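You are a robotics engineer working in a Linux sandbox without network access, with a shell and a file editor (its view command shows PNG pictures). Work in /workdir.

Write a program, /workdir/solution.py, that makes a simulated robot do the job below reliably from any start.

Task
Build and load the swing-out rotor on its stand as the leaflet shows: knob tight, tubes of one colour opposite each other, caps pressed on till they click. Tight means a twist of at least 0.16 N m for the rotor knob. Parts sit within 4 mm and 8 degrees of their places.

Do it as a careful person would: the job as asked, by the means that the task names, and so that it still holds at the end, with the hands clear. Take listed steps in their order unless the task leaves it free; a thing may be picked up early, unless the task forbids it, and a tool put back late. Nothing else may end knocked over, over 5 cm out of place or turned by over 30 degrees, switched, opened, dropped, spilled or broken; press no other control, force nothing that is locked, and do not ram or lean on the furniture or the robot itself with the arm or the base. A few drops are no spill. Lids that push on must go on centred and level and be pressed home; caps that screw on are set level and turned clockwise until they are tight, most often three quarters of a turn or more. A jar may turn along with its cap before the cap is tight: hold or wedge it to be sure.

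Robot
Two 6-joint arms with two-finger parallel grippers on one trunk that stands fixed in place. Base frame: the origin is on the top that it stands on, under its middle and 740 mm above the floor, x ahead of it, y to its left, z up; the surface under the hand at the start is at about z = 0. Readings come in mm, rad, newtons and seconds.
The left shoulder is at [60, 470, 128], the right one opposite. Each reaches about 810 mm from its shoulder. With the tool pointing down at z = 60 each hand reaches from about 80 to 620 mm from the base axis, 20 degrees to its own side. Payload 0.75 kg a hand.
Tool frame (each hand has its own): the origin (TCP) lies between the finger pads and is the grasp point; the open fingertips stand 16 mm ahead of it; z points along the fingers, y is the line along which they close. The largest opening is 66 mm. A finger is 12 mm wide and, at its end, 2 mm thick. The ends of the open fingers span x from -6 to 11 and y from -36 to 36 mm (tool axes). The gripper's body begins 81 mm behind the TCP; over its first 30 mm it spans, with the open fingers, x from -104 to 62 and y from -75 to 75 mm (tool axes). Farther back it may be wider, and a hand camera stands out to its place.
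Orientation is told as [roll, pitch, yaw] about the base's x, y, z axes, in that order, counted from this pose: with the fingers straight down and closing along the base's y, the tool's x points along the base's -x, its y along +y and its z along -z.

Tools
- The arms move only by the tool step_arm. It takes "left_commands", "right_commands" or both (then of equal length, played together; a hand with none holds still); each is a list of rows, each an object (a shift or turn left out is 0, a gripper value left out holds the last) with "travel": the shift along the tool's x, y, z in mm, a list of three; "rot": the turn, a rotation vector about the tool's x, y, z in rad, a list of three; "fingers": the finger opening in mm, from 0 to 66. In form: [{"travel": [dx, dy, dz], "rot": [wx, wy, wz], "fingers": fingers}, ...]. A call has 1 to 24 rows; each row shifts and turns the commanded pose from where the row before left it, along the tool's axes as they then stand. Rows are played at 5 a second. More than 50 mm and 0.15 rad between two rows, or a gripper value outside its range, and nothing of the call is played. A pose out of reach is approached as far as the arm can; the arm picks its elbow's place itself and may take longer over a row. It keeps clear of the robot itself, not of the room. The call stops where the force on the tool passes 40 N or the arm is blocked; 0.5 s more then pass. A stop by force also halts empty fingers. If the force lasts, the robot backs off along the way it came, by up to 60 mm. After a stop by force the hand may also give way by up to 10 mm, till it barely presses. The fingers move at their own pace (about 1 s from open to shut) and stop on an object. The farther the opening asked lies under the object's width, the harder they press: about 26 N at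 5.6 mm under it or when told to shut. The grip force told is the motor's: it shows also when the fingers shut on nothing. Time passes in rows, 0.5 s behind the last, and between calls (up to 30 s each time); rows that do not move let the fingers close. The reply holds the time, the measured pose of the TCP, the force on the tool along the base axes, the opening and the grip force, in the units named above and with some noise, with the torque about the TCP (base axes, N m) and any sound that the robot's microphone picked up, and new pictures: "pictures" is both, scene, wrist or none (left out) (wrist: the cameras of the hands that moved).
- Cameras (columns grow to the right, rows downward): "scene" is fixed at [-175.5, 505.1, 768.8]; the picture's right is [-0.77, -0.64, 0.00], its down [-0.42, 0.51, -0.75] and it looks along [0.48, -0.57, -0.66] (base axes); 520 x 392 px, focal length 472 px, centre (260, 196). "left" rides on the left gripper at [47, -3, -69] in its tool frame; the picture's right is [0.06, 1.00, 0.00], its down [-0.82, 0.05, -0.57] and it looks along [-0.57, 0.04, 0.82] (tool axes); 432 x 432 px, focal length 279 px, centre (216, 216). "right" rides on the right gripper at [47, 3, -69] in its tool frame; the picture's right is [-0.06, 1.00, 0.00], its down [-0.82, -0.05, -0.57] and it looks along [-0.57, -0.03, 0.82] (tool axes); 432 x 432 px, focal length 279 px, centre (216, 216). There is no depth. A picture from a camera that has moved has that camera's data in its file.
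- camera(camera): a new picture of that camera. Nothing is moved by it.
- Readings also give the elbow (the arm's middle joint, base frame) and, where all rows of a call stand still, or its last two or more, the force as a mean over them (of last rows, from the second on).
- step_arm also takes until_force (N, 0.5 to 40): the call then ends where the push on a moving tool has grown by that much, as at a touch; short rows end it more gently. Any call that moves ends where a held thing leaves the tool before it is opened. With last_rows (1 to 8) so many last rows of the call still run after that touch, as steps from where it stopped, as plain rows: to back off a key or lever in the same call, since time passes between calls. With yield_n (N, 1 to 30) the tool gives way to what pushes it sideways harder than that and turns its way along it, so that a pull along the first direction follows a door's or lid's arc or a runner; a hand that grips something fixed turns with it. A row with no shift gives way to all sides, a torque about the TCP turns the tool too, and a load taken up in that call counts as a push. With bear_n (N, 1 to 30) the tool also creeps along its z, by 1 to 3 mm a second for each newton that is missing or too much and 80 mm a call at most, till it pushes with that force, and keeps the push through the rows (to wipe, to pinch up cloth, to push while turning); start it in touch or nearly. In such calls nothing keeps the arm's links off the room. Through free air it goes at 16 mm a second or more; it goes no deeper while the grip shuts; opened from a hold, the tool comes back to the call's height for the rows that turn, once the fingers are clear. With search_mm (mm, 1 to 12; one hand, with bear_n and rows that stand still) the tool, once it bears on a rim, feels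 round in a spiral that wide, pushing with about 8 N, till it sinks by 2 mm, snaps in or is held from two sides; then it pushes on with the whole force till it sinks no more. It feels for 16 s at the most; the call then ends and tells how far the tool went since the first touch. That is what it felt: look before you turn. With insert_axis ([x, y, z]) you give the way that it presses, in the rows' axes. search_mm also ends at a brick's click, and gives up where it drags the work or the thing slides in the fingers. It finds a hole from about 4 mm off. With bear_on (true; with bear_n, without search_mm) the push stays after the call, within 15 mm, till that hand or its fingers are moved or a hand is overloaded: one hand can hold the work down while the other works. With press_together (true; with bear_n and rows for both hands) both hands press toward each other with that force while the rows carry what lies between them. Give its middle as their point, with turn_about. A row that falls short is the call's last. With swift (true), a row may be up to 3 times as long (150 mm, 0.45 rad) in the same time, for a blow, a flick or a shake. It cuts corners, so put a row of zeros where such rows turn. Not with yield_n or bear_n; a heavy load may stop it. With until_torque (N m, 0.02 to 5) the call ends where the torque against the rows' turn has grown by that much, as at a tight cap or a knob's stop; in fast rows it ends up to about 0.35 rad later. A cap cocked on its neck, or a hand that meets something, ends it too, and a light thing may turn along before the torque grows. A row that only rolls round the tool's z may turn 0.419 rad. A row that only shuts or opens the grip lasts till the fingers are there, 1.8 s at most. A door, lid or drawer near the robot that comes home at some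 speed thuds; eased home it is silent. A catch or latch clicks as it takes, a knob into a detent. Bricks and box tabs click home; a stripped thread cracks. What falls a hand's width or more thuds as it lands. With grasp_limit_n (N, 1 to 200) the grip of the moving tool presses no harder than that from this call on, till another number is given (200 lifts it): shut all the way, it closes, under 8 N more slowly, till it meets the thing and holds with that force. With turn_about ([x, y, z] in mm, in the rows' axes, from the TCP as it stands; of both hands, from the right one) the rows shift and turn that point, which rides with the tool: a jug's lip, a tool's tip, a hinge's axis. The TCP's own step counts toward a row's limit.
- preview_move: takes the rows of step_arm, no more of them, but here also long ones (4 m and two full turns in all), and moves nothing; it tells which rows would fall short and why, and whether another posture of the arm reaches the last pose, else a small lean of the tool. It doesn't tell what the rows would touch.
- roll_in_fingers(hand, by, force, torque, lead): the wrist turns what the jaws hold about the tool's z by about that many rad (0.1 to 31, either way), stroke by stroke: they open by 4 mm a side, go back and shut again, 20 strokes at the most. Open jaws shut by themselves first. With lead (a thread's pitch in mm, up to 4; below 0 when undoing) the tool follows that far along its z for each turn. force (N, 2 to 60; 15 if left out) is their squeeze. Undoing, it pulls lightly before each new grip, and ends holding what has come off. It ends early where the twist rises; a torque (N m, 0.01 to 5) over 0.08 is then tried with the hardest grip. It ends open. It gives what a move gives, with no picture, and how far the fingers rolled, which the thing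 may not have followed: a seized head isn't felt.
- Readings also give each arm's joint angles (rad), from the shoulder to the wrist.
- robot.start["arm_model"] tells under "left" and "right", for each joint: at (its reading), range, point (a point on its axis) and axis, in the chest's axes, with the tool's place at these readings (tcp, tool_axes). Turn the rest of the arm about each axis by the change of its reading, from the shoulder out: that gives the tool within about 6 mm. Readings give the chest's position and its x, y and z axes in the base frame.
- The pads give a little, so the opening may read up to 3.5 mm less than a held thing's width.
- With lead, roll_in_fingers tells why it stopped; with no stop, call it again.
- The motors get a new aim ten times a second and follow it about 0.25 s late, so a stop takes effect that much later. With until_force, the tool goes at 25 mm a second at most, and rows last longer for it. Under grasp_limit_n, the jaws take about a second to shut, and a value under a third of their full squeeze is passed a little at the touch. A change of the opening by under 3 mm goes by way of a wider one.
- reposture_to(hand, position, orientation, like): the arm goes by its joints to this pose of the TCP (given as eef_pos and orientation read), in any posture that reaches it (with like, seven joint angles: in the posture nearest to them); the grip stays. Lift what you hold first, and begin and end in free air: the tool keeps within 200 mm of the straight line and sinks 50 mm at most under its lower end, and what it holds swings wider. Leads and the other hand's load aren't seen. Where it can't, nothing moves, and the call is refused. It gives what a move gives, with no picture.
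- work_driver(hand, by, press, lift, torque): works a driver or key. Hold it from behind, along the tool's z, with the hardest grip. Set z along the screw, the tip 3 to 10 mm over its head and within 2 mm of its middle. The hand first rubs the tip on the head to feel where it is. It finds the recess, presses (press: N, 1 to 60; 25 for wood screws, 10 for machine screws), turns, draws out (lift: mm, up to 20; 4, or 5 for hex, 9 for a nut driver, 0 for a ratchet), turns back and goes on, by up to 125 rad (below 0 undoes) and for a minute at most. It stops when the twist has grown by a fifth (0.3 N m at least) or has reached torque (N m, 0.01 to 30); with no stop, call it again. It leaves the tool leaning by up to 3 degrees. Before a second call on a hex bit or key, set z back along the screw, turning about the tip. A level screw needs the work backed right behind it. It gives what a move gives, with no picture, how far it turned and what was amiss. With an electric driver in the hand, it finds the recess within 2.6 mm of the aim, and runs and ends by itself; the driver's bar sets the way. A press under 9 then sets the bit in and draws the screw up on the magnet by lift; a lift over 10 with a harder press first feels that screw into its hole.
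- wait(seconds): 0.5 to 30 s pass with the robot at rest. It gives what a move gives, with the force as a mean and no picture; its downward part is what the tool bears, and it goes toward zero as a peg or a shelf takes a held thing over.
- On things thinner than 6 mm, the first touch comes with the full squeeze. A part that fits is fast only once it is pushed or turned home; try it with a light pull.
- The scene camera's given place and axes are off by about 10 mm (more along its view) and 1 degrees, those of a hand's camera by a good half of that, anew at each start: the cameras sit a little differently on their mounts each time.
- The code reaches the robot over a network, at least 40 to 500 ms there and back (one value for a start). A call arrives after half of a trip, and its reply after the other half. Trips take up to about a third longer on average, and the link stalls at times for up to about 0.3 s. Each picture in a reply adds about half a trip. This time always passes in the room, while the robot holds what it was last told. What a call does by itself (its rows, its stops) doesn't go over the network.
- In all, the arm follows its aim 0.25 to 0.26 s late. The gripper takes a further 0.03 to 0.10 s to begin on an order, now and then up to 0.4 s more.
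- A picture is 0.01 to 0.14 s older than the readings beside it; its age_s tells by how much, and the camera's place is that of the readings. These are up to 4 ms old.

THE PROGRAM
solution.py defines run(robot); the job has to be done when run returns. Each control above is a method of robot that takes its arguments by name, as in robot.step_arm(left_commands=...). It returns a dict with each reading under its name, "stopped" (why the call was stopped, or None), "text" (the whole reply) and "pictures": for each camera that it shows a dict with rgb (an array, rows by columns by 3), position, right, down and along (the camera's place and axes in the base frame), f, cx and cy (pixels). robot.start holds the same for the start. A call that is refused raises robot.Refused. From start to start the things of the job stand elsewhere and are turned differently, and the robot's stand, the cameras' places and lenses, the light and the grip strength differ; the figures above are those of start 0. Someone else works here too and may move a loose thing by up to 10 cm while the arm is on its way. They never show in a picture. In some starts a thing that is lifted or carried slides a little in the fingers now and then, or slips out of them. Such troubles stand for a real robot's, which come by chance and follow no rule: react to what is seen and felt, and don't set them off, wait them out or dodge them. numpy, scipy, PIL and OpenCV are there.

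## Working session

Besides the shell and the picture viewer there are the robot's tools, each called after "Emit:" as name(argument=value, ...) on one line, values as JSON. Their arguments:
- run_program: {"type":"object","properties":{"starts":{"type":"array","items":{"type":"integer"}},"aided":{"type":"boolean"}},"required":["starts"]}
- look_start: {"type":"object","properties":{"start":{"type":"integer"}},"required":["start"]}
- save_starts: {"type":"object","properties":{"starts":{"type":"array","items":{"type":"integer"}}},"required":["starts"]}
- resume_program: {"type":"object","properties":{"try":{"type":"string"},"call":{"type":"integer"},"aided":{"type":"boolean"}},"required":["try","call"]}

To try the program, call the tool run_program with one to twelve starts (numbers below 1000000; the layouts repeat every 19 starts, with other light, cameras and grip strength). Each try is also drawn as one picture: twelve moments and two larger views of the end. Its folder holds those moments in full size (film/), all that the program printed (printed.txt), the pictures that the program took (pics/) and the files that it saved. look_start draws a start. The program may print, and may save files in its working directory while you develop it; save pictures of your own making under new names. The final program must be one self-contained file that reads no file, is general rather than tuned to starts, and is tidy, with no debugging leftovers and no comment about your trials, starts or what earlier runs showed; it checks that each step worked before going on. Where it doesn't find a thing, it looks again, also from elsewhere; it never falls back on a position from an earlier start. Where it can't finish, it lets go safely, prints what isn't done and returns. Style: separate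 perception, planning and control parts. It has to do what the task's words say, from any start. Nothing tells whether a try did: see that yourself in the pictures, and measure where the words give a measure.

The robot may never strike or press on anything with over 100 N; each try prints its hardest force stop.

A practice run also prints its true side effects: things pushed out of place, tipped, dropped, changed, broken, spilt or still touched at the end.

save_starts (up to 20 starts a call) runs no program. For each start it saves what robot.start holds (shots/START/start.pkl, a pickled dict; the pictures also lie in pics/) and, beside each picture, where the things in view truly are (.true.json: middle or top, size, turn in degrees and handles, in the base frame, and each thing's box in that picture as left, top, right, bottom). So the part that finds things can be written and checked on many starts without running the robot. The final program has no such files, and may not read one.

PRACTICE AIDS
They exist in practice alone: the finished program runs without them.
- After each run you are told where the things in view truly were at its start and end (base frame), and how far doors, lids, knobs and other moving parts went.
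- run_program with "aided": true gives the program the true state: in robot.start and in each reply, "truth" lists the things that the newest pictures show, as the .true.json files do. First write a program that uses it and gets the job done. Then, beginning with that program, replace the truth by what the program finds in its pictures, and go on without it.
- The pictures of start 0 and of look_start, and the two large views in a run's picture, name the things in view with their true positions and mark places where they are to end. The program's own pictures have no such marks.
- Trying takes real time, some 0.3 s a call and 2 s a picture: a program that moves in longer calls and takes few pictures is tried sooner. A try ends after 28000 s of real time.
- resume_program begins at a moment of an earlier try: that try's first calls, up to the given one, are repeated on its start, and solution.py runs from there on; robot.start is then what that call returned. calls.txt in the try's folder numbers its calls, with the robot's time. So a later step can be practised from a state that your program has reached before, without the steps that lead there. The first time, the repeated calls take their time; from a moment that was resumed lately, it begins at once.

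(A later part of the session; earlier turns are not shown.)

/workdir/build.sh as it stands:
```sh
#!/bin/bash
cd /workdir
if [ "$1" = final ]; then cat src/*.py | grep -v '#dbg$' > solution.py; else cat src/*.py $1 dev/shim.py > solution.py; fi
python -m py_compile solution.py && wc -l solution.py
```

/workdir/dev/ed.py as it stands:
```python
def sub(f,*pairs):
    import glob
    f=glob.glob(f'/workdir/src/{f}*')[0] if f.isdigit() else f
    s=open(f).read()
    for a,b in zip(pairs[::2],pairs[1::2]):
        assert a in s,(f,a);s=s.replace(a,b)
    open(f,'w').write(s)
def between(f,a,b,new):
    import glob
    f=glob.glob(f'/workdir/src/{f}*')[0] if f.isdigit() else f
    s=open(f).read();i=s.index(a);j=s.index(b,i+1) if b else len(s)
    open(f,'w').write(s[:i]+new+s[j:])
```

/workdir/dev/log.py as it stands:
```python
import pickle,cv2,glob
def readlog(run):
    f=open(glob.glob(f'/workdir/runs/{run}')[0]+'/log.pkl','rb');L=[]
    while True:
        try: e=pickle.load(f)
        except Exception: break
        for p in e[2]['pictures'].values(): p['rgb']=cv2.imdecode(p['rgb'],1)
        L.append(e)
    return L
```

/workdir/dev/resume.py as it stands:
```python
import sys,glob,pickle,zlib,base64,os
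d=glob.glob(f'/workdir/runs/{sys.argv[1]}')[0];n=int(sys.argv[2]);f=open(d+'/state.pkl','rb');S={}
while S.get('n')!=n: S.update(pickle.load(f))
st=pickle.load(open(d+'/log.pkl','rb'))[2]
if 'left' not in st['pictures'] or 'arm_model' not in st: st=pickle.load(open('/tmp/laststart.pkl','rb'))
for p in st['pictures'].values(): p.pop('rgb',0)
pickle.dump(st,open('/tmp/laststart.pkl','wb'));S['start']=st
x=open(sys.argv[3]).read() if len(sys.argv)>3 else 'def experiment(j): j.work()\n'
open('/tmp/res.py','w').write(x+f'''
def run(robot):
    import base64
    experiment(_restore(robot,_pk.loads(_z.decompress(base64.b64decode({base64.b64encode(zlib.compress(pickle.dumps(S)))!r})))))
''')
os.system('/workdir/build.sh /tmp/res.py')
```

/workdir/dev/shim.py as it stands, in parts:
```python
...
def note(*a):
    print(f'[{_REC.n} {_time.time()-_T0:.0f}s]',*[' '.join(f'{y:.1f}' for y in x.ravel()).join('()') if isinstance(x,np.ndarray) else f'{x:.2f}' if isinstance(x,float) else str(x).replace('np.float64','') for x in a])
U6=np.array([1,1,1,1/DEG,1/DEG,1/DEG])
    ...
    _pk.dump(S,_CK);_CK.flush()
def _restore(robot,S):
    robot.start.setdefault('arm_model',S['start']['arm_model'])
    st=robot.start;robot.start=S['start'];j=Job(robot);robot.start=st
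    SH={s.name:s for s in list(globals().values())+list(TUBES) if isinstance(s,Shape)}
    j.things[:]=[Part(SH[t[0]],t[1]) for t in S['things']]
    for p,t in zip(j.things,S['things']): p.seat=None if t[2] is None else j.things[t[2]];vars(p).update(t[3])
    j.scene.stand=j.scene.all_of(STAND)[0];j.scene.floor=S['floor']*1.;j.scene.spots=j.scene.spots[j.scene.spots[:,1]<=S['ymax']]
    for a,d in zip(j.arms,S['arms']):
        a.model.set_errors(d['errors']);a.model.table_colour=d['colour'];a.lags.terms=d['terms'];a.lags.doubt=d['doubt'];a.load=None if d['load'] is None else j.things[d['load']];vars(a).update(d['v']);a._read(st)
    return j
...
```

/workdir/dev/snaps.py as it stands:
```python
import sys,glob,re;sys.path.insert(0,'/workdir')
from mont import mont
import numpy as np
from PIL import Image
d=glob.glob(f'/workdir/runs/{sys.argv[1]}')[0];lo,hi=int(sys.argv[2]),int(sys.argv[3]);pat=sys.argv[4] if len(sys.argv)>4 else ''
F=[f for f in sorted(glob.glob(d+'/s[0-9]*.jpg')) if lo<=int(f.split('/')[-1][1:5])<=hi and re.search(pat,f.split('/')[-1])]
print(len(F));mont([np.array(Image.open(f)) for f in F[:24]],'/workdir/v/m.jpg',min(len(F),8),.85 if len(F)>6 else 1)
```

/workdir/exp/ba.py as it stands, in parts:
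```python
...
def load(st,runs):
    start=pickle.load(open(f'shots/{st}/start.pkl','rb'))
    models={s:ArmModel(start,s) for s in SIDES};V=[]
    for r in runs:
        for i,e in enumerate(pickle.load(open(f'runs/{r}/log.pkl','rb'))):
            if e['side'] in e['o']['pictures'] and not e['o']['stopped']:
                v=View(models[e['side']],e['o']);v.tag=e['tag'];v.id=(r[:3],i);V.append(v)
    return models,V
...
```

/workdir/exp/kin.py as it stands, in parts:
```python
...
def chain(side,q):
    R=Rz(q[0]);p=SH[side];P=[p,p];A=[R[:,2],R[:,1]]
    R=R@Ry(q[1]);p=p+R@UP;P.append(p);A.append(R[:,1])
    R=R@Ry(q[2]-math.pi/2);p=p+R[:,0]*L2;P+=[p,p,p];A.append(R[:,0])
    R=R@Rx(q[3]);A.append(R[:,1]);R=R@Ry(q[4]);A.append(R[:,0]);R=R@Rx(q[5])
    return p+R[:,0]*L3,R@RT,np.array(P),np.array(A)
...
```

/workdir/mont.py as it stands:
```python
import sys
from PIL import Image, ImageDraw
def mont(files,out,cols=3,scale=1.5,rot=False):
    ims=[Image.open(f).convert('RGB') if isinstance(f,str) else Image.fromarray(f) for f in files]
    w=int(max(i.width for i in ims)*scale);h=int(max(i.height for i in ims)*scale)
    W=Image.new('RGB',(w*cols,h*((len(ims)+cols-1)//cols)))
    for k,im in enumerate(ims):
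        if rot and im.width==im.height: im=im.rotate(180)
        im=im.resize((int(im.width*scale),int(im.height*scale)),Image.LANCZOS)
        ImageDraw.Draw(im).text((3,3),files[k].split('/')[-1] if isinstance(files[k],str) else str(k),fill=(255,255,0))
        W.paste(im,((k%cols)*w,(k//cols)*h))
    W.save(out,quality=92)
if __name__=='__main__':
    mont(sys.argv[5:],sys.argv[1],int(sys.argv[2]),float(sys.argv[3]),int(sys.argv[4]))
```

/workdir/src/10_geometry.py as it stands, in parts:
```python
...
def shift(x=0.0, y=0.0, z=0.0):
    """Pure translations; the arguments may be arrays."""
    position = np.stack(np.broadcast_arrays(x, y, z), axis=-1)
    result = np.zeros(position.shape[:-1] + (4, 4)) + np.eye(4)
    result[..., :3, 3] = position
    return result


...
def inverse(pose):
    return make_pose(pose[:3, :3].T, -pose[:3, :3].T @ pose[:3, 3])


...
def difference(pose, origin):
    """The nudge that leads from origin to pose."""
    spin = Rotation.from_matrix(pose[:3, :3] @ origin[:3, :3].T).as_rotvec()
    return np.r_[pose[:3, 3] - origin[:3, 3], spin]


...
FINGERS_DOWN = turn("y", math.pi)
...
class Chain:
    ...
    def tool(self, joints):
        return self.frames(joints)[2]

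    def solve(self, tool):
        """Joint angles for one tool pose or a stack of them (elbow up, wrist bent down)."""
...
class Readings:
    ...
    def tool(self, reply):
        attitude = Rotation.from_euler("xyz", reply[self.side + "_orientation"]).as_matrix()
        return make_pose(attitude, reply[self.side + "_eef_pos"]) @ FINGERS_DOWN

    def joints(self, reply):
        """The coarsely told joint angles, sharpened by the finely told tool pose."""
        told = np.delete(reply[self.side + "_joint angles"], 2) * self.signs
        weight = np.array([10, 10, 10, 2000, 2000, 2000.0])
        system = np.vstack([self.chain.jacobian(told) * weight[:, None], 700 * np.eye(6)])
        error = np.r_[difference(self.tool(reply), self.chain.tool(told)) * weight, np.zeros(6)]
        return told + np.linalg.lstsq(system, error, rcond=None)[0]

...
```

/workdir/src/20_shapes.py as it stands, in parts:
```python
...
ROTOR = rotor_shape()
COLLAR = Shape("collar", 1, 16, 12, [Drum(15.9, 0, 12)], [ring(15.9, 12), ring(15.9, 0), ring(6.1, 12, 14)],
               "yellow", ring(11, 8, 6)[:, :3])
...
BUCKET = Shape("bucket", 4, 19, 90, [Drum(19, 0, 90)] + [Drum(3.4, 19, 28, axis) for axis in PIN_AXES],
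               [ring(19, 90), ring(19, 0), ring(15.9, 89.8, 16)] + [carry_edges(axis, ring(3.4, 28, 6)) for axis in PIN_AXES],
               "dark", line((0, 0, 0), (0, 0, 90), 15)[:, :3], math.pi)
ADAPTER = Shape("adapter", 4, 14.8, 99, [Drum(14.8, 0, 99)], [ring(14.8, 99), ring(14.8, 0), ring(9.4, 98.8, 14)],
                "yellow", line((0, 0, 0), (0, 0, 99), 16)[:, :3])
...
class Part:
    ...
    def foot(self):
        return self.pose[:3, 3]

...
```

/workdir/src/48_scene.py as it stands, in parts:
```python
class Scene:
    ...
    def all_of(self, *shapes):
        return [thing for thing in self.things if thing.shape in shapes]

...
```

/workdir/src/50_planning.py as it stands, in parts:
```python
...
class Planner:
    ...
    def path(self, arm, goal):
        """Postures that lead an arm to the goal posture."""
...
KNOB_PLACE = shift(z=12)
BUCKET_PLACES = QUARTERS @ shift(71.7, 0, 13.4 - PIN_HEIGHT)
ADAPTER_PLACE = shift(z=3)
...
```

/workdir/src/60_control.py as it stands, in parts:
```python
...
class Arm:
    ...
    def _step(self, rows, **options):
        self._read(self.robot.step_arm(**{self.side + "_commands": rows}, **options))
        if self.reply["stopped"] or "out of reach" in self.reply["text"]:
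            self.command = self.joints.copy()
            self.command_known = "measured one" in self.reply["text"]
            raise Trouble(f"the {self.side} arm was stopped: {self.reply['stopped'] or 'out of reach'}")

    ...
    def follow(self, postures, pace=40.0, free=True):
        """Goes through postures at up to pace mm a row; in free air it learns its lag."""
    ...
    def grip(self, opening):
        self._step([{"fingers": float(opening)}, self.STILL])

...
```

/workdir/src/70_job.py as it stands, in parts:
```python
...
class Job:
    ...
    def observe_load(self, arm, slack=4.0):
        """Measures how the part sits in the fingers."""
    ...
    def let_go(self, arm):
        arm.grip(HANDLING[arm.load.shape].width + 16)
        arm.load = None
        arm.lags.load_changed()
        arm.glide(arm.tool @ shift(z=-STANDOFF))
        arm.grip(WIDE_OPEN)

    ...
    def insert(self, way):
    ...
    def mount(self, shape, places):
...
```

View /workdir/runs/010_start17/film.png

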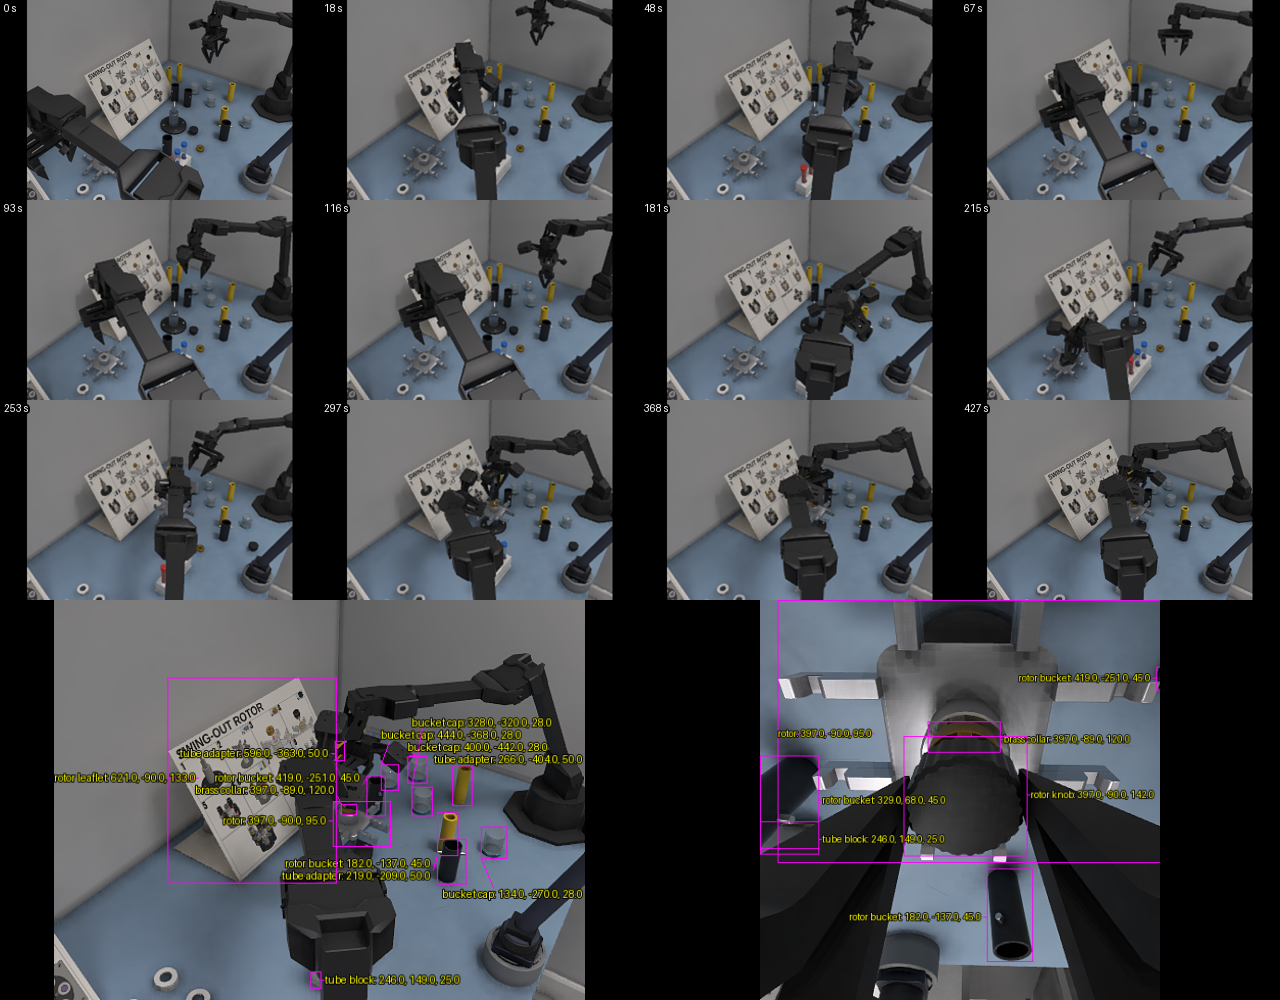

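```bash
cd /workdir && tail -n +60 runs/010*/printed.txt | grep -v '^ *$' | cut -c1-150 | tail -32; ls v exp | head -80; python - <<'E'
import sys;sys.path.insert(0,'dev')
from log import readlog
L=readlog('010*');print(L[200][0],L[200][1]);print(L[200][2]['text']);print({k:v for k,v in L[200][2].items() if k not in('text','pictures')})
E
```

```text
[200 273s] turn -1.20 -1.21 (0.3 -0.5 4.2) [-0.15, 0.05, 0.14] (1.7 2.4 0.2) 36.40
[201 273s] turn -0.80 -0.81 (0.3 -0.6 4.1) [0.02, -0.17, 0.11] (1.4 2.3 -1.1) 36.40
[202 274s] turn -0.40 -0.41 (0.2 -0.6 4.1) [-0.02, -0.32, 0.1] (0.9 1.6 -1.2) 36.20
[203 275s] turn -0.00 -0.01 (0.0 -0.5 4.0) [-0.11, -0.31, 0.1] (1.0 1.7 0.1) 36.10
[204 276s] turn 0.40 0.39 (-0.1 -0.4 4.0) [-0.41, -0.24, 0.15] (2.2 3.6 0.8) 36.10
[205 277s] turn 0.80 0.79 (-0.2 -0.2 4.0) [-0.41, -0.09, 0.12] (0.3 1.7 -1.0) 36.40
[206 277s] turn 1.20 1.19 (-0.3 -0.1 4.0) [-0.54, 0.04, 0.14] (2.8 3.5 0.1) 36.20
[207 278s] turn 1.60 1.59 (-0.3 0.3 4.2) [-0.47, 0.23, 0.08] (2.4 3.4 0.3) 36.20
[208 279s] turn 2.00 1.99 (-0.2 0.3 4.1) [-0.26, 0.2, 0.12] (3.9 3.3 -0.1) 36.20
[209 280s] turn 2.40 2.39 (0.1 0.5 4.1) [-0.07, -0.01, 0.08] (1.6 3.8 -0.2) 36.20
[211 282s]   held (0.6 -0.0 0.2 0.2 -0.2 -0.1) 0.56 61 36.20
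[211 282s] KNOB (0.1 1.1 3.8)
[213 284s] back [-0.01, -0.01, -0.06]
[214 285s] back [0.03, -0.06, -0.08]
[216 287s] turn -2.00 -2.01 (0.5 0.9 4.0) [-0.53, 0.07, 0.1] (0.5 1.0 -0.2) 36.70
[217 287s] turn -1.60 -1.61 (0.9 0.6 4.0) [-0.5, 0.27, 0.13] (4.5 3.6 -0.1) 37.00
[218 288s] turn -1.20 -1.21 (1.1 0.2 4.0) [-0.36, 0.22, 0.15] (2.8 5.1 -0.2) 37.00
[219 289s] turn -0.80 -0.80 (1.6 -0.2 4.0) [-0.11, -0.07, 0.12] (2.6 3.3 0.0) 37.00
[220 290s] turn -0.40 -0.41 (1.5 -0.7 4.0) [-0.08, -0.23, 0.08] (5.3 7.3 0.3) 36.50
[221 290s] turn -0.00 -0.01 (1.1 -1.0 3.9) [-0.2, -0.2, 0.09] (3.9 7.4 -0.8) 36.30
[222 291s] turn 0.40 0.40 (0.6 -1.2 4.0) [-0.31, -0.26, 0.09] (4.2 4.8 0.8) 36.30
[223 292s] turn 0.80 0.80 (0.1 -1.3 3.9) [-0.44, -0.13, 0.1] (4.8 5.0 0.4) 36.30
[224 293s] turn 1.20 1.19 (-0.4 -1.2 3.7) [-0.58, 0.02, 0.07] (6.5 7.8 0.9) 36.30
[225 293s] turn 1.60 1.59 (-0.8 -0.9 3.7) [-0.38, 0.16, 0.11] (1.2 -0.2 -0.6) 36.30
[226 294s] turn 2.00 1.99 (-1.0 -0.5 3.6) [-0.08, -0.08, 0.1] (1.1 0.0 0.3) 36.80
[227 295s] turn 2.40 2.39 (-1.0 -0.0 3.6) [-0.15, -0.11, 0.06] (1.2 0.2 0.5) 36.80
[229 297s]   held (1.2 -0.0 0.7 0.5 0.8 -0.0) 0.64 68 36.80
[229 297s] KNOB (-1.0 1.2 3.0)
[231 299s] back [-0.01, -0.05, -0.08]
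[232 300s] back [-0.07, 0.05, -0.06]
CRASH ins:1671 < mount:1628 < do:1637 < run:1651 < run:1738 Stop()
real 300 cpu 70
exp:
T2.pkl
ba.py
base.py
c0.pkl
c1.pkl
c10.pkl
c11.pkl
c12.pkl
c13.pkl
c14.pkl
c15.pkl
c16.pkl
c17.pkl
c18.pkl
c2.pkl
c3.pkl
c4.pkl
c5.pkl
c6.pkl
c7.pkl
c8.pkl
c9.pkl
cal2.pkl
cal8.pkl
e1.py
e2.py
e3.py
e4.py
e5.py
fitm.py
k0.pkl
k1.pkl
k10.pkl
k11.pkl
k12.pkl
k13.pkl
k14.pkl
k15.pkl
k16.pkl
k17.pkl
k18.pkl
k2.pkl
k3.pkl
k4.pkl
k5.pkl
k6.pkl
k7.pkl
k8.pkl
k9.pkl
kin.py
knob.py
meas.py
plot.py
sfm.py

v:
m.jpg
m.png
m1.jpg
scenes_a.jpg
scenes_b.jpg
scenes_c.jpg
step_arm {'right_commands': [{'rot': [0, 0, 0.2]}, {'rot': [0, 0, 0.2]}], 'until_torque': 0.5}
clock: 384.3
left_eef_pos: [365.1, 26.4, 232.7]
left_orientation: [-0.014, -0.749, -1.293]
left_force: [-0.7, -0.4, -0.6]
left_torque: [0.01, 0.02, -0.04]
left_gripper_width: 66.0
left_finger_force: 0.0
left_joint angles: [0.855, 0.188, 0.0, 1.491, 0.428, 0.815, -0.635]
left_elbow: [133.4, 381.4, 411.6]
right_eef_pos: [397.3, -91.7, 157.4]
right_orientation: [-0.028, -0.016, 2.049]
right_force: [1.7, 2.4, 0.2]
right_torque: [-0.15, 0.05, 0.14]
right_gripper_width: 36.4
right_finger_force: 22.4
right_joint angles: [0.841, 0.518, 0.0, 1.059, 0.003, 1.532, -1.208]
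right_elbow: [194.9, -323.7, 359.4]
right joints allow a turn about the tool's z of: [4.189, -1.745]
chest position: [-0.1, -0.1, 128.0]
chest axes: [[1.0, 0.0, -0.0001], [0.0, 1.0, 0.0], [0.0001, 0.0, 1.0]]
{'stopped': None, 'clock': 384.3, 'left_eef_pos': [365.1, 26.4, 232.7], 'left_orientation': [-0.014, -0.749, -1.293], 'left_force': [-0.7, -0.4, -0.6], 'left_torque': [0.01, 0.02, -0.04], 'left_gripper_width': 66.0, 'left_finger_force': 0.0, 'left_joint angles': [0.855, 0.188, 0.0, 1.491, 0.428, 0.815, -0.635], 'left_elbow': [133.4, 381.4, 411.6], 'right_eef_pos': [397.3, -91.7, 157.4], 'right_orientation': [-0.028, -0.016, 2.049], 'right_force': [1.7, 2.4, 0.2], 'right_torque': [-0.15, 0.05, 0.14], 'right_gripper_width': 36.4, 'right_finger_force': 22.4, 'right_joint angles': [0.841, 0.518, 0.0, 1.059, 0.003, 1.532, -1.208], 'right_elbow': [194.9, -323.7, 359.4], "right joints allow a turn about the tool's z of": [4.189, -1.745], 'chest position': [-0.1, -0.1, 128.0], 'chest axes': [[1.0, 0.0, -0.0001], [0.0, 1.0, 0.0], [0.0001, 0.0, 1.0]]}
```

```bash
cd /workdir && cat > exp/knob2.py <<'E'
def experiment(j):
    arm=j.arms[1];part=arm.load;collar=j.scene.all_of(COLLAR)[0];goal=collar.pose@KNOB_PLACE
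    axis=j.scene.stand.foot
    note('stand',axis,'collar',collar.foot,'cmd',arm.command,arm.joints)
    big=0
    for stroke in range(6):
        arm.grip(52)
        gap=part.foot[2]-goal[2,3]
        T=shift(*goal[:2,3],goal[2,3]+gap+26)@FINGERS_DOWN
        q=arm.model.chain.solve(T);q[5]=-2.4
        arm.follow([q],45)
        note('centred',difference(arm.tool,arm.model.chain.tool(q))*U6)
        arm.grip(0);arm.hold=inverse(arm.tool)@part.pose
        while arm.command[5]<2.4:
            tz=arm.reply['right_torque'][2];d=0.02 if tz>0.19 else 0.3 if gap>2.2 else 0.1
            try: arm._step([{'rot':[0,0,d]}])
            except Trouble as e: note(e);return
            arm.command[5]+=d
            print('turn',round(arm.command[5],2),'lag',round(arm.command[5]-arm.joints[5],3),arm.reply['right_torque'][2],arm.opening)
            big+=tz>0.19
            if big>50: break
        j.observe_load(arm,2);note('KNOB',part.foot-goal[:3,3])
        if big>50: break
    arm.grip(60)
E
python dev/resume.py '010*' 229 exp/knob2.py
```

```text
1748 solution.py
```

Emit:
resume_program(try="010_start17", call=229)

```text
start 17: the program ran to its end; ended at 521 s after 88 calls; force stops 0; side effects: none; picture: runs/011_start17/film.png
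truly, at the start (base frame, mm): rotor middle [495.0, 240.0, 19.0], turned 0.0 degrees; brass collar middle [233.0, -27.0, 6.0], turned 132.0 degrees; rotor bucket middle [182.0, -137.0, 45.0], turned 119.0 degrees; tube adapter middle [266.0, -404.0, 50.0], turned 32.0 degrees; rotor bucket middle [329.0, 68.0, 45.0], turned -9.0 degrees; tube adapter middle [568.0, -424.0, 50.0], turned 91.0 degrees; blue sample tube middle [247.0, 130.0, 65.0], turned -91.0 degrees; rotor bucket middle [419.0, -251.0, 45.0], turned 52.0 degrees; tube adapter middle [219.0, -209.0, 50.0], turned -36.0 degrees; rotor bucket middle [492.0, -255.0, 45.0], turned 0.0 degrees; tube adapter middle [596.0, -363.0, 50.0], turned 97.0 degrees; blue sample tube middle [246.0, 88.0, 65.0], turned -91.0 degrees; rotor knob middle [300.0, -95.0, 14.0], turned -170.0 degrees; bucket cap middle [134.0, -270.0, 28.0], turned -39.0 degrees; bucket cap middle [400.0, -442.0, 28.0], turned 167.0 degrees; bucket cap middle [444.0, -368.0, 28.0], turned -92.0 degrees
truly, at the end (base frame, mm): rotor middle [397.0, -90.0, 95.0], turned -91.0 degrees; brass collar middle [397.0, -89.0, 120.0], turned 112.0 degrees; rotor bucket middle [182.0, -137.0, 45.0], turned 119.0 degrees; tube adapter middle [266.0, -404.0, 50.0], turned 32.0 degrees; red sample tube middle [248.0, 214.0, 65.0], turned -91.0 degrees; rotor bucket middle [329.0, 68.0, 45.0], turned -9.0 degrees; tube adapter middle [568.0, -424.0, 50.0], turned 91.0 degrees; rotor bucket middle [419.0, -251.0, 45.0], turned 52.0 degrees; tube adapter middle [219.0, -209.0, 50.0], turned -36.0 degrees; rotor bucket middle [492.0, -255.0, 45.0], turned 0.0 degrees; tube adapter middle [596.0, -363.0, 50.0], turned 97.0 degrees; rotor knob middle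 [397.0, -90.0, 140.0], turned 51.0 degrees; bucket cap middle [134.0, -270.0, 28.0], turned -39.0 degrees; bucket cap middle [400.0, -442.0, 28.0], turned 167.0 degrees; bucket cap middle [444.0, -368.0, 28.0], turned -92.0 degrees; bucket cap middle [328.0, -320.0, 28.0], turned 143.0 degrees
```

```bash
cd /workdir && grep -v '^ *$' runs/011*/printed.txt | cut -c1-150 | sed 's/^turn //;s/ lag//' | paste - - - | column -t -s$'\t'
```

```text
bash: column: command not found
```

```bash
cd /workdir && grep -v '^ *$' runs/011*/printed.txt | cut -c1-150 | sed 's/^turn //;s/ lag//' | paste - - - -
```

```text
[0 172s] stand (400.7 -91.5 0.0) collar (400.8 -91.2 114.2) cmd (0.8 0.5 1.1 0.0 1.5 2.4) (0.8 0.5 1.1 0.0 1.5 2.4)	[3 176s] centred (1.2 -0.1 0.1 0.3 -0.2 0.1)	-2.11 0.014 0.08 36.7	-1.81 0.009 0.07 36.7
-1.51 0.012 0.09 36.7	-1.21 0.01 0.12 36.7	-0.91 0.012 0.09 36.7	-0.61 0.008 0.09 36.7
-0.31 0.011 0.11 36.7	-0.01 0.009 0.1 36.7	0.29 0.009 0.09 36.7	0.59 0.005 0.11 36.7
0.89 0.012 0.08 36.7	1.19 0.009 0.07 36.7	1.49 0.008 0.1 36.7	1.79 0.012 0.07 36.7
2.09 0.01 0.11 36.7	2.39 0.013 0.14 36.7	2.69 0.011 0.1 36.7	[23 189s]   held (0.7 0.0 0.8 0.3 1.6 -0.1) 0.49 58 36.70
[23 189s] KNOB (-2.0 0.0 0.9)	[26 192s] centred (-1.2 -3.3 -5.3 -0.6 0.5 -0.5)	-2.31 0.007 0.09 35.9	-2.21 0.005 0.13 35.9
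-2.11 0.006 0.1 35.9	-2.01 0.006 0.13 35.7	-1.91 0.002 0.12 35.7	-1.81 0.011 0.15 35.7
-1.71 0.008 0.25 35.7	-1.69 0.009 0.25 35.5	-1.67 0.014 0.25 35.5	-1.65 0.006 0.29 36.0
-1.63 0.008 0.29 35.7	-1.61 0.013 0.34 35.7	-1.59 0.007 0.35 35.8	-1.57 0.013 0.32 35.8
-1.55 0.007 0.35 35.5	-1.53 0.013 0.39 35.9	-1.51 0.009 0.43 35.9	-1.49 0.015 0.41 35.9
-1.47 0.009 0.46 35.9	-1.45 0.011 0.44 35.9	-1.43 0.018 0.44 35.9	-1.41 0.012 0.41 35.9
-1.39 0.013 0.44 35.9	-1.37 0.009 0.45 35.9	-1.35 0.016 0.4 35.9	-1.33 0.017 0.64 35.9
-1.31 0.022 0.69 36.0	-1.29 0.02 0.77 36.1	-1.27 0.02 0.77 36.1	-1.25 0.017 0.72 36.1
-1.23 0.017 0.73 36.4	-1.21 0.017 0.7 36.6	-1.19 0.016 0.7 36.6	-1.17 0.017 0.71 36.4
-1.15 0.017 0.69 36.4	-1.13 0.016 0.67 36.7	-1.11 0.018 0.62 36.7	-1.09 0.017 0.6 36.7
-1.07 0.017 0.61 36.7	-1.05 0.017 0.59 36.7	-1.03 0.013 0.55 36.5	-1.01 0.015 0.51 36.7
-0.99 0.017 0.53 36.7	-0.97 0.014 0.49 36.5	-0.95 0.015 0.45 36.5	-0.93 0.008 0.3 36.5
-0.91 0.005 0.29 36.1	-0.89 0.009 0.35 35.7	-0.87 0.011 0.43 35.8	-0.85 0.013 0.5 35.8
-0.83 0.014 0.59 35.8	-0.81 0.018 0.67 35.8	-0.79 0.018 0.73 36.1	-0.77 0.026 0.77 36.1
-0.75 0.021 0.83 36.4	-0.73 0.02 0.65 36.4	-0.71 0.014 0.66 36.4	-0.69 0.015 0.66 36.4
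[87 233s]   held (0.2 0.2 0.7 -0.0 2.3 0.0) 0.60 62 36.40	[87 233s] KNOB (-0.1 -2.1 1.5)	real 234 cpu 2	
```

```bash
cd /workdir && head -3 runs/011*/calls.txt | cut -c1-200; tail -3 runs/011*/calls.txt | cut -c1-200; wc -l runs/011*/calls.txt; ls pics | head; ls start0/pics
```

```text
1 1.1 s reposture_to
2 3.1 s step_arm
3 4.0 s reposture_to
315 517.0 s step_arm
316 518.1 s step_arm
317 520.4 s step_arm
317 runs/011_start17/calls.txt
000_left.json
000_left.png
000_right.json
000_right.png
000_scene.json
000_scene.png
```

```bash
cd /workdir && python - <<'E'
exec(open('/workdir/dev/ed.py').read())
sub('dev/shim.py',"def _restore(robot,S):\n","def _restore(robot,S):\n    robot.n=S['n']\n")
sub('dev/resume.py',"st=pickle.load(open(d+'/log.pkl'","S['n']+=int(os.environ.get('OFF',0))\nst=pickle.load(open(d+'/log.pkl'")
E
cat > exp/b1.py <<'E'
def experiment(j):
    arm=j.arms[1];part=arm.load;of=j.scene.all_of;collar=of(COLLAR)[0]
    j.let_go(arm);part.pose=collar.pose@KNOB_PLACE;part.seat=collar
    j.mount(BUCKET, [(of(ROTOR)[0], place) for place in BUCKET_PLACES])
    j.mount(ADAPTER, [(bucket, ADAPTER_PLACE) for bucket in of(BUCKET)])
E
OFF=229 python dev/resume.py '011*' 87 exp/b1.py
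```

```text
1730 solution.py
```

Emit:
resume_program(try="011_start17", call=316)

```text
start 17: the program ran to its end; ended at 755 s after 142 calls; force stops 0; side effects: none; picture: runs/012_start17/film.png
truly, at the start (base frame, mm): rotor middle [495.0, 240.0, 19.0], turned 0.0 degrees; brass collar middle [233.0, -27.0, 6.0], turned 132.0 degrees; rotor bucket middle [182.0, -137.0, 45.0], turned 119.0 degrees; tube adapter middle [266.0, -404.0, 50.0], turned 32.0 degrees; rotor bucket middle [329.0, 68.0, 45.0], turned -9.0 degrees; tube adapter middle [568.0, -424.0, 50.0], turned 91.0 degrees; blue sample tube middle [247.0, 130.0, 65.0], turned -91.0 degrees; rotor bucket middle [419.0, -251.0, 45.0], turned 52.0 degrees; tube adapter middle [219.0, -209.0, 50.0], turned -36.0 degrees; rotor bucket middle [492.0, -255.0, 45.0], turned 0.0 degrees; tube adapter middle [596.0, -363.0, 50.0], turned 97.0 degrees; blue sample tube middle [246.0, 88.0, 65.0], turned -91.0 degrees; rotor knob middle [300.0, -95.0, 14.0], turned -170.0 degrees; bucket cap middle [134.0, -270.0, 28.0], turned -39.0 degrees; bucket cap middle [400.0, -442.0, 28.0], turned 167.0 degrees; bucket cap middle [444.0, -368.0, 28.0], turned -92.0 degrees
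truly, at the end (base frame, mm): rotor middle [397.0, -89.0, 95.0], turned -89.0 degrees; brass collar middle [397.0, -89.0, 120.0], turned 114.0 degrees; rotor bucket middle [325.0, -90.0, 65.0], turned -180.0 degrees; tube adapter middle [266.0, -404.0, 50.0], turned 32.0 degrees; rotor bucket middle [396.0, -18.0, 65.0], turned 91.0 degrees; tube adapter middle [568.0, -424.0, 50.0], turned 91.0 degrees; rotor bucket middle [397.0, -161.0, 65.0], turned 91.0 degrees; tube adapter middle [225.0, -186.0, 50.0], turned -38.0 degrees; rotor bucket middle [469.0, -87.0, 65.0], turned 0.0 degrees; tube adapter middle [596.0, -363.0, 50.0], turned 97.0 degrees; rotor knob middle [397.0, -90.0, 140.0], turned 51.0 degrees; bucket cap middle [134.0, -270.0, 28.0], turned -39.0 degrees; bucket cap middle [400.0, -442.0, 28.0], turned 167.0 degrees; bucket cap middle [444.0, -368.0, 28.0], turned -92.0 degrees; bucket cap middle [328.0, -320.0, 28.0], turned 143.0 degrees; tube block middle [246.0, 149.0, 25.0], turned -91.0 degrees
```

```bash
cd /workdir && grep -v '^ *$' runs/012*/printed.txt | cut -c1-170 | grep -v 'held\|moved' ; python dev/snaps.py '012*' 316 390
```

```text
[319 61s] TAKE bucket (422.6 -253.3 44.9) right tilt 10 cost 1.51 to (399.7 -162.7 21.1)
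[319 61s] helper left [(1.3), (1.3), (1.6)]
[322 65s]  refit (-0.0 0.1 -0.0 -0.0 -0.0 0.7) 0.87 96
[325 67s]  at grasp (0.3 0.5 0.0 0.0 -0.2 -0.2)
[326 68s]  closed 37.20 22.00 (0.1 0.3 -0.3 0.0 -0.1 -0.2)
[333 78s]    off 80 (-0.3 -0.2 1.0 0.0 0.2 0.4)
[336 82s]    off 66 (-0.7 -0.5 -1.9 0.0 0.1 -0.1)
[339 86s]    off 15 (-0.9 0.0 -2.8 0.0 0.1 -0.6)
[342 90s]    off 0 (-0.8 -0.5 -0.7 -0.2 0.0 0.3)
[347 96s]  MOUNTED (-3.0 -0.9 -0.1 -0.6 1.2 -0.4) 0.61
[347 97s] TAKE bucket (496.1 -257.2 44.9) right tilt 20 cost 2.06 to (472.1 -91.8 21.1)
[347 97s] helper left [(0.3), (0.9), (1.0)]
[350 101s]  refit (-1.0 0.3 -0.2 0.0 -0.0 -0.5) 0.83 100
[353 103s]  at grasp (-0.4 -0.4 -0.7 0.3 0.0 0.5)
[354 104s]  closed 36.50 21.60 (-1.1 0.1 -1.5 0.2 0.2 0.6)
[361 112s]    off 80 (-0.3 0.4 -2.1 -0.0 0.1 0.6)
[364 116s]    off 66 (1.3 0.8 5.7 0.3 -0.6 0.3)
[367 120s]    off 15 (0.5 2.3 -1.6 0.5 -0.3 -0.0)
[370 124s]    off 0 (0.7 3.0 4.3 0.4 -0.2 0.4)
[375 129s]  MOUNTED (-0.3 2.2 -1.0 0.4 0.4 0.3) 0.73
[375 130s] TAKE bucket (332.7 67.3 45.1) left tilt 20 cost 2.04 to (401.2 -19.3 21.1)
[375 130s] helper right [(0.8), (1.0), (1.0)]
[378 135s]  refit (-0.7 -0.2 -0.2 -0.0 0.0 -1.1) 0.82 98
[381 138s]  at grasp (0.5 0.5 -0.6 -0.0 0.1 -0.1)
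[382 139s]  closed 37.40 21.70 (0.6 -0.1 -1.4 -0.1 -0.1 -0.1)
[389 149s]    off 80 (2.5 0.8 2.6 -0.2 -0.2 -0.2)
[392 153s]    off 66 (-0.1 0.0 -2.9 0.2 0.2 0.2)
[395 158s]    off 15 (-0.2 0.4 -1.4 0.1 -0.1 0.5)
[398 162s]    off 0 (-0.9 -0.9 -0.7 -0.3 -0.1 -0.3)
[403 167s]  MOUNTED (-3.5 -1.7 0.3 -0.8 1.1 -3.5) 0.60
[403 168s] TAKE bucket (184.4 -138.3 45.1) right tilt 0 cost 1.41 to (328.7 -90.2 21.1)
[403 168s] helper left [(1.1), (1.3), (1.3)]
[406 172s]  refit (0.9 0.1 0.0 0.0 -0.0 -1.9) 0.84 98
[409 174s]  at grasp (-0.7 0.6 0.1 -0.2 0.1 -0.1)
[410 175s]  closed 37.00 22.10 (-0.7 -0.0 -0.9 -0.1 0.2 -0.3)
[417 185s]    off 80 (-0.5 -0.2 -1.1 -0.1 0.1 1.0)
[420 189s]    off 66 (0.2 -0.5 -0.1 -0.5 -0.1 0.4)
[423 193s]    off 15 (0.9 -0.8 -0.1 -0.7 -0.5 -1.0)
[426 197s]    off 0 (-0.4 0.1 3.3 -0.4 0.1 -0.4)
[431 202s]  MOUNTED (-0.4 -1.2 -0.2 -0.0 -0.3 1.1) 0.75
[431 203s] TAKE adapter (221.4 -210.3 49.6) right tilt 0 cost 1.08 to (226.0 -188.0 0.0)
[431 203s] helper left [(0.9), (1.1), (1.4)]
[434 206s]  refit (0.5 0.6 0.0 -0.0 0.0 -0.0) 0.91 87
[437 208s]  at grasp (-1.0 0.6 -0.9 0.1 -0.1 0.3)
[438 208s]  closed 28.60 22.10 (0.2 -0.8 -1.7 -0.1 0.3 -0.1)
[449 218s]  put (0.3 0.8 0.5 0.0 -0.0 0.0) 0.82
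[449 219s] TAKE adapter (226.3 -187.2 50.0) right tilt 0 cost 1.08 to (226.0 -188.0 0.0)
[449 219s] helper left [(1.7), (1.7), (1.8)]
[452 222s]  refit (0.1 0.2 -0.1 0.0 0.0 0.0) 0.89 87
[455 224s]  at grasp (-0.1 0.4 -0.2 -0.1 -0.0 0.1)
[456 225s]  closed 27.70 22.40 (0.2 0.4 -1.3 -0.0 0.0 0.6)
CRASH _step:1371 < send:1389 < follow:1412 < travel:1469 < travel_to:1475 < put_down:1567 < set_aside:1607 < mount:1624 < experiment:1656 < run:1660 < run:1727 Trouble('t
real 227 cpu 19
17
```

View /workdir/v/m.jpg

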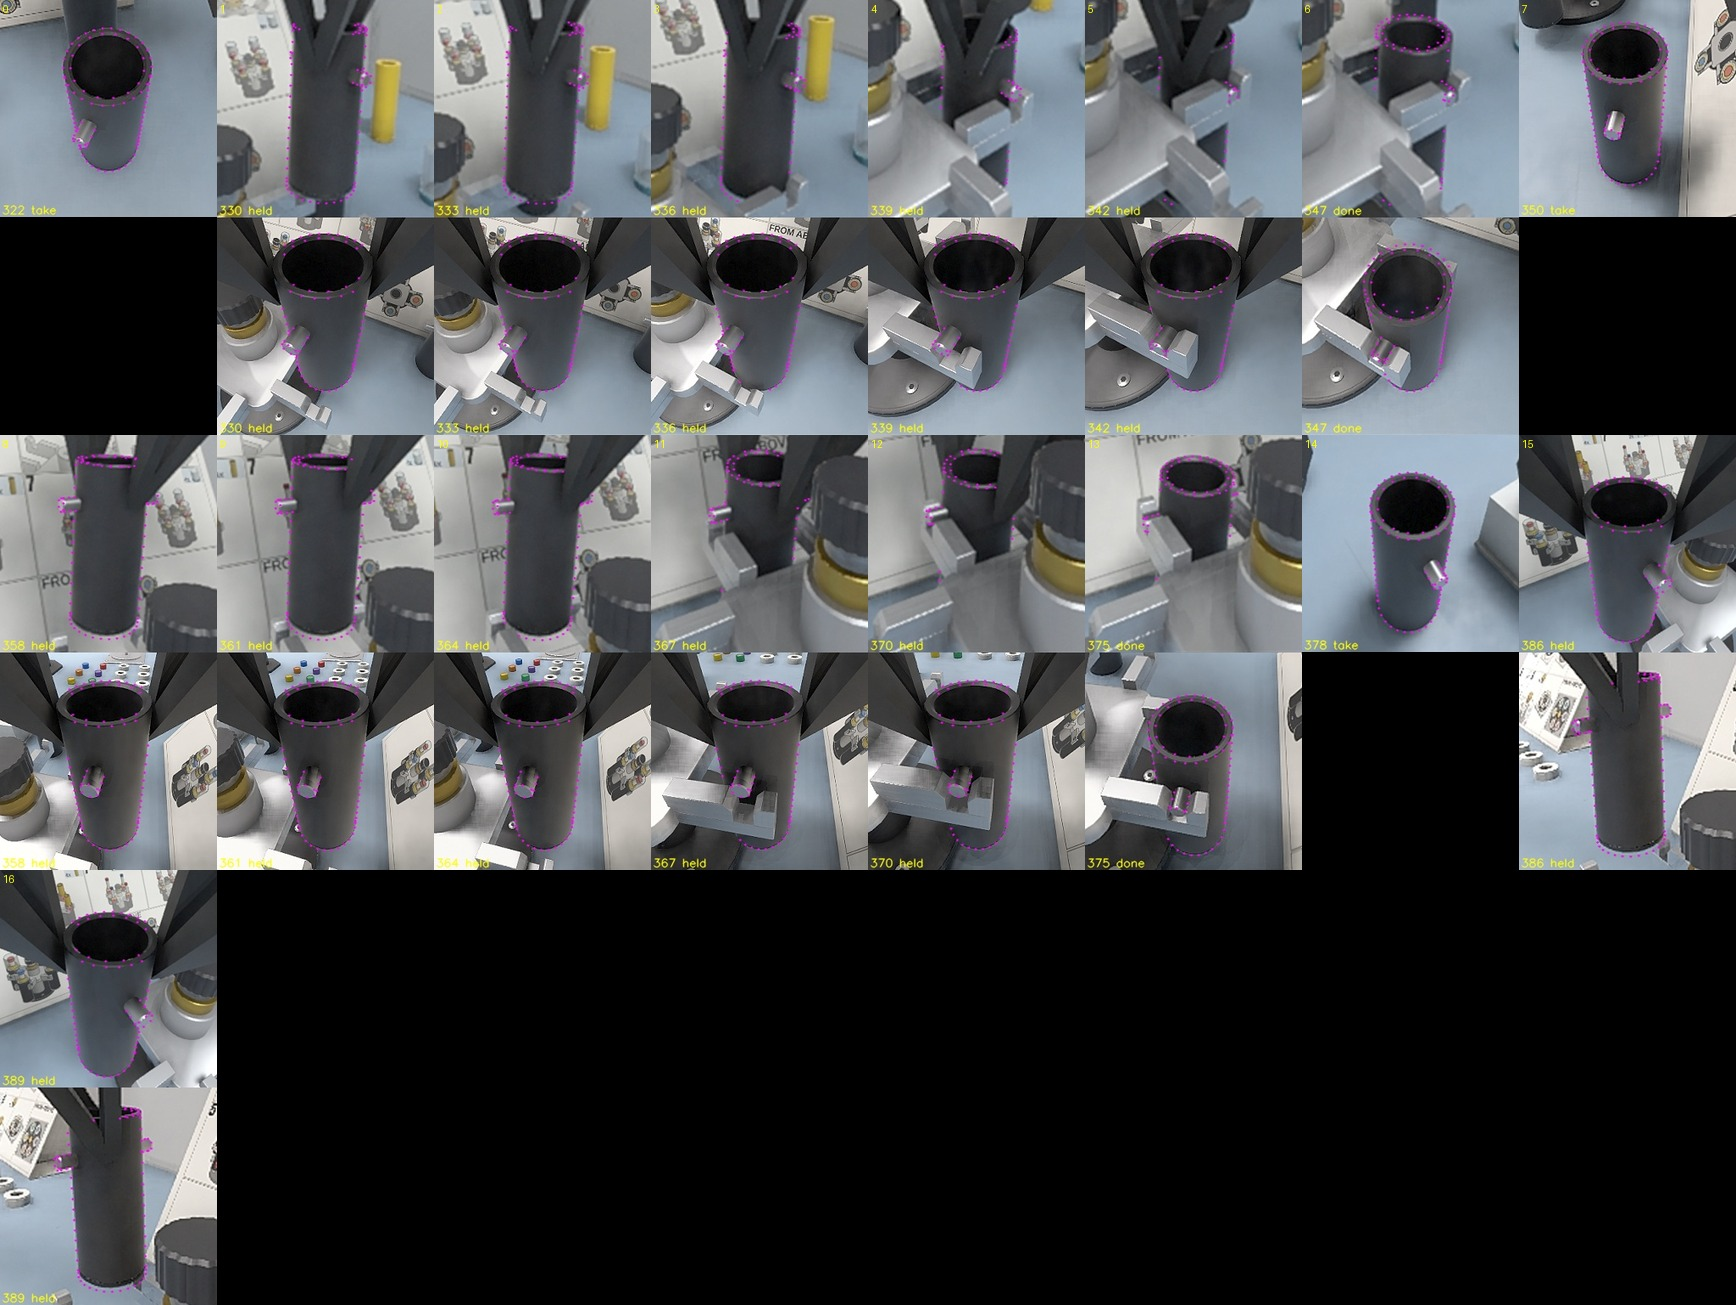

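```bash
cd /workdir && grep '!!' runs/012*/printed.txt | cut -c1-600; tail -12 runs/012*/printed.txt | cut -c1-250 | head -9; python - <<'E'
import sys;sys.path.insert(0,'dev')
from log import readlog
L=readlog('012*');print(L[-1][1]);print(L[-1][2]['text'])
E
```

```text
  !! 458 step_arm ['stopped in row 1 (right hand): the held thing left the tool; the commanded pose is now the measured one']
[443 213s]   moved 8.00 (0.6 0.9 -0.7 0.1 -0.0 -0.1) F (1.1 0.4 2.0)
[444 214s]   moved -0.50 (0.7 1.1 1.6 0.2 -0.0 -0.1) F (1.3 0.1 8.1)
[449 218s]  put (0.3 0.8 0.5 0.0 -0.0 0.0) 0.82
[449 219s] TAKE adapter (226.3 -187.2 50.0) right tilt 0 cost 1.08 to (226.0 -188.0 0.0)
[449 219s] helper left [(1.7), (1.7), (1.8)]
[452 222s]  refit (0.1 0.2 -0.1 0.0 0.0 0.0) 0.89 87
[455 224s]  at grasp (-0.1 0.4 -0.2 -0.1 -0.0 0.1)
[456 225s]  closed 27.70 22.40 (0.2 0.4 -1.3 -0.0 0.0 0.6)
  !! 458 step_arm ['stopped in row 1 (right hand): the held thing left the tool; the commanded pose is now the measured one']
{'right_commands': [{'travel': [0.5128606247919265, -0.4331028152309102, 0.030313861782957474], 'rot': [0.0004349252006497467, 0.0002443530794272535, 0.03815632361664701]}, {'travel': [0.7097827947305291, -0.6428562185934936, -0.0061440995625901], 'rot': [-0.00013419126632657858, 5.481730991770732e-05, 0.06036997373553807]}, {'travel': [0.2139269120891072, -0.17415159658068546, 0.0034254285966994757], 'rot': [-0.0003117931553174538, 5.573926466518019e-05, 0.08927008565323823]}, {'travel': [0.15506660105614856, -0.13643328677343902, 0.005452178436996746], 'rot': [-0.0002915908944446366, 0.0001023919155117324, 0.08902959830572661]}, {'travel': [0.15516799788576918, -0.16736243893871006, 0.00679756631956252], 'rot': [-0.00019040507084070086, 0.00018854589821250029, 0.08898959189956945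]}, {'travel': [0.14055914916613688, -0.17996846195720195, 0.008231700008110465], 'rot': [-0.00017570133146480697, 0.0002096211727529543, 0.08898965334204]}, {'travel': [0.12496352544818023, -0.19129110589003062, 0.00971953190963859], 'rot': [-0.00015882546501365724, 0.00022973710414173396, 0.08898971757209913]}, {'travel': [0.10848743011931106, -0.2012592141106211, 0.011249096538165304], 'rot': [-0.00013980421727516836, 0.0002486326543607193, 0.08898978360663175]}, {'travel': [0.09124131396860946, -0.20980921655052498, 0.012808141268067175], 'rot': [-0.00011870129269039095, 0.00026603991190349757, 0.08898985164300417]}, {'travel': [0.04754390378204221, -0.14099880313551694, 0.009169560752894768], 'rot': [-6.485464366980599e-05, 0.00018137328398181503, 0.05784344167534158]}, {'travel': [0.018303893035508167, -0.06621625809907528, 0.0044572334303438765], 'rot': [-2.6490622742386296e-05, 8.577495590531025e-05, 0.026696982556805606]}]}
clock: 755.0
left_eef_pos: [179.8, -2.6, 204.0]
left_orientation: [0.005, -0.551, -1.291]
left_force: [0.1, 0.2, 0.6]
left_torque: [0.1, 0.04, -0.03]
left_gripper_width: 66.0
left_finger_force: 0.1
left_joint angles: [1.333, 0.091, 0.0, 1.637, -0.035, 0.862, 0.058]
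left_elbow: [81.3, 385.2, 419.6]
right_eef_pos: [223.0, -184.7, 124.1]
right_orientation: [0.01, -0.005, 1.878]
right_force: [-0.9, -0.9, 0.0]
right_torque: [0.02, -0.01, -0.02]
right_gripper_width: 0.0
right_finger_force: 17.8
right_joint angles: [1.045, -0.035, 0.0, 1.969, 0.012, 1.213, -0.838]
right_elbow: [86.0, -428.0, 433.8]
right joints allow a turn about the tool's z of: [3.84, -2.094]
chest position: [-0.1, -0.1, 128.0]
chest axes: [[1.0, 0.0, 0.0], [0.0, 1.0, 0.0], [0.0, 0.0, 1.0]]
stopped in row 1 (right hand): the held thing left the tool; the commanded pose is now the measured one
```

```bash
cd /workdir && python - <<'E'
import sys;sys.path.insert(0,'dev')
from log import readlog
L=readlog('012*')
for i,e in enumerate(L[-24:]): print(458-23+i,e[0],[k for k in e[1]],len(e[1].get('right_commands',[])),e[2]['clock'],e[2]['right_eef_pos'],e[2]['right_gripper_width'],e[2]['right_finger_force'],e[2]['right_force'])
E
```

```text
435 step_arm ['right_commands'] 2 718.3 [217.4, -207.2, 154.7] 46.0 0.1 [1.4, 2.8, 0.1]
436 step_arm ['right_commands'] 4 719.9 [217.2, -207.2, 116.8] 46.0 0.1 [0.3, 0.6, 2.2]
437 step_arm ['right_commands'] 5 721.6 [218.9, -207.5, 94.4] 46.0 0.0 [-0.3, 0.8, 2.3]
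438 step_arm ['right_commands'] 2 723.1 [220.1, -208.9, 93.7] 28.6 22.1 [-0.9, -1.2, 3.2]
439 step_arm ['right_commands'] 5 724.8 [220.1, -208.9, 124.0] 28.6 22.1 [0.0, -0.3, -3.9]
440 step_arm ['right_commands'] 3 726.1 [225.2, -188.5, 122.8] 28.6 22.1 [-1.2, -3.6, -1.8]
441 step_arm ['left_commands', 'pictures'] 0 727.1 [225.3, -188.2, 122.6] 28.6 22.1 [-1.5, -5.0, -0.9]
442 step_arm ['right_commands', 'pictures'] 1 728.2 [225.4, -188.0, 122.7] 28.6 22.5 [-1.5, -4.2, -1.2]
443 step_arm ['right_commands'] 5 730.2 [224.7, -186.0, 99.8] 28.6 21.6 [1.1, 0.4, 2.0]
444 step_arm ['right_commands'] 4 731.7 [224.8, -186.0, 93.6] 28.6 22.1 [1.3, 0.1, 8.1]
445 step_arm ['right_commands'] 2 734.3 [224.8, -185.9, 93.8] 45.3 0.1 [0.0, 0.8, -0.9]
446 step_arm ['right_commands'] 6 736.2 [224.9, -184.8, 153.9] 45.3 0.0 [-0.3, 0.0, -3.0]
447 step_arm ['right_commands'] 2 737.5 [225.1, -184.6, 154.7] 65.7 0.0 [0.4, 0.2, -2.9]
448 step_arm ['left_commands', 'pictures'] 0 738.4 [225.1, -184.4, 154.9] 65.7 0.1 [1.0, -0.4, -1.9]
449 step_arm ['right_commands', 'pictures'] 1 739.5 [225.1, -184.3, 155.2] 65.7 0.1 [-0.1, 0.0, -2.2]
450 step_arm ['left_commands'] 0 742.6 [225.1, -183.7, 155.9] 65.7 0.1 [0.7, -0.1, -1.2]
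451 step_arm ['right_commands'] 8 744.9 [221.5, -186.4, 156.0] 65.7 0.1 [2.1, 3.0, -0.1]
452 step_arm ['right_commands', 'pictures'] 1 745.8 [221.3, -186.7, 156.0] 65.7 0.0 [1.7, 1.0, -0.1]
453 step_arm ['right_commands'] 2 747.4 [221.2, -187.1, 156.2] 45.9 0.1 [0.7, -0.3, -1.0]
454 step_arm ['right_commands'] 5 749.1 [222.8, -183.7, 117.0] 45.9 0.1 [-0.1, 0.5, 2.0]
455 step_arm ['right_commands'] 5 750.8 [222.6, -184.8, 95.4] 45.9 0.1 [0.1, 0.5, 2.1]
456 step_arm ['right_commands'] 2 752.4 [222.9, -184.8, 94.3] 27.7 22.4 [-1.1, 2.1, 6.4]
457 step_arm ['right_commands'] 5 754.1 [222.9, -184.8, 123.8] 0.0 17.1 [0.3, 0.2, -3.0]
458 step_arm ['right_commands'] 11 755.0 [223.0, -184.7, 124.1] 0.0 17.8 [-0.9, -0.9, 0.0]
```

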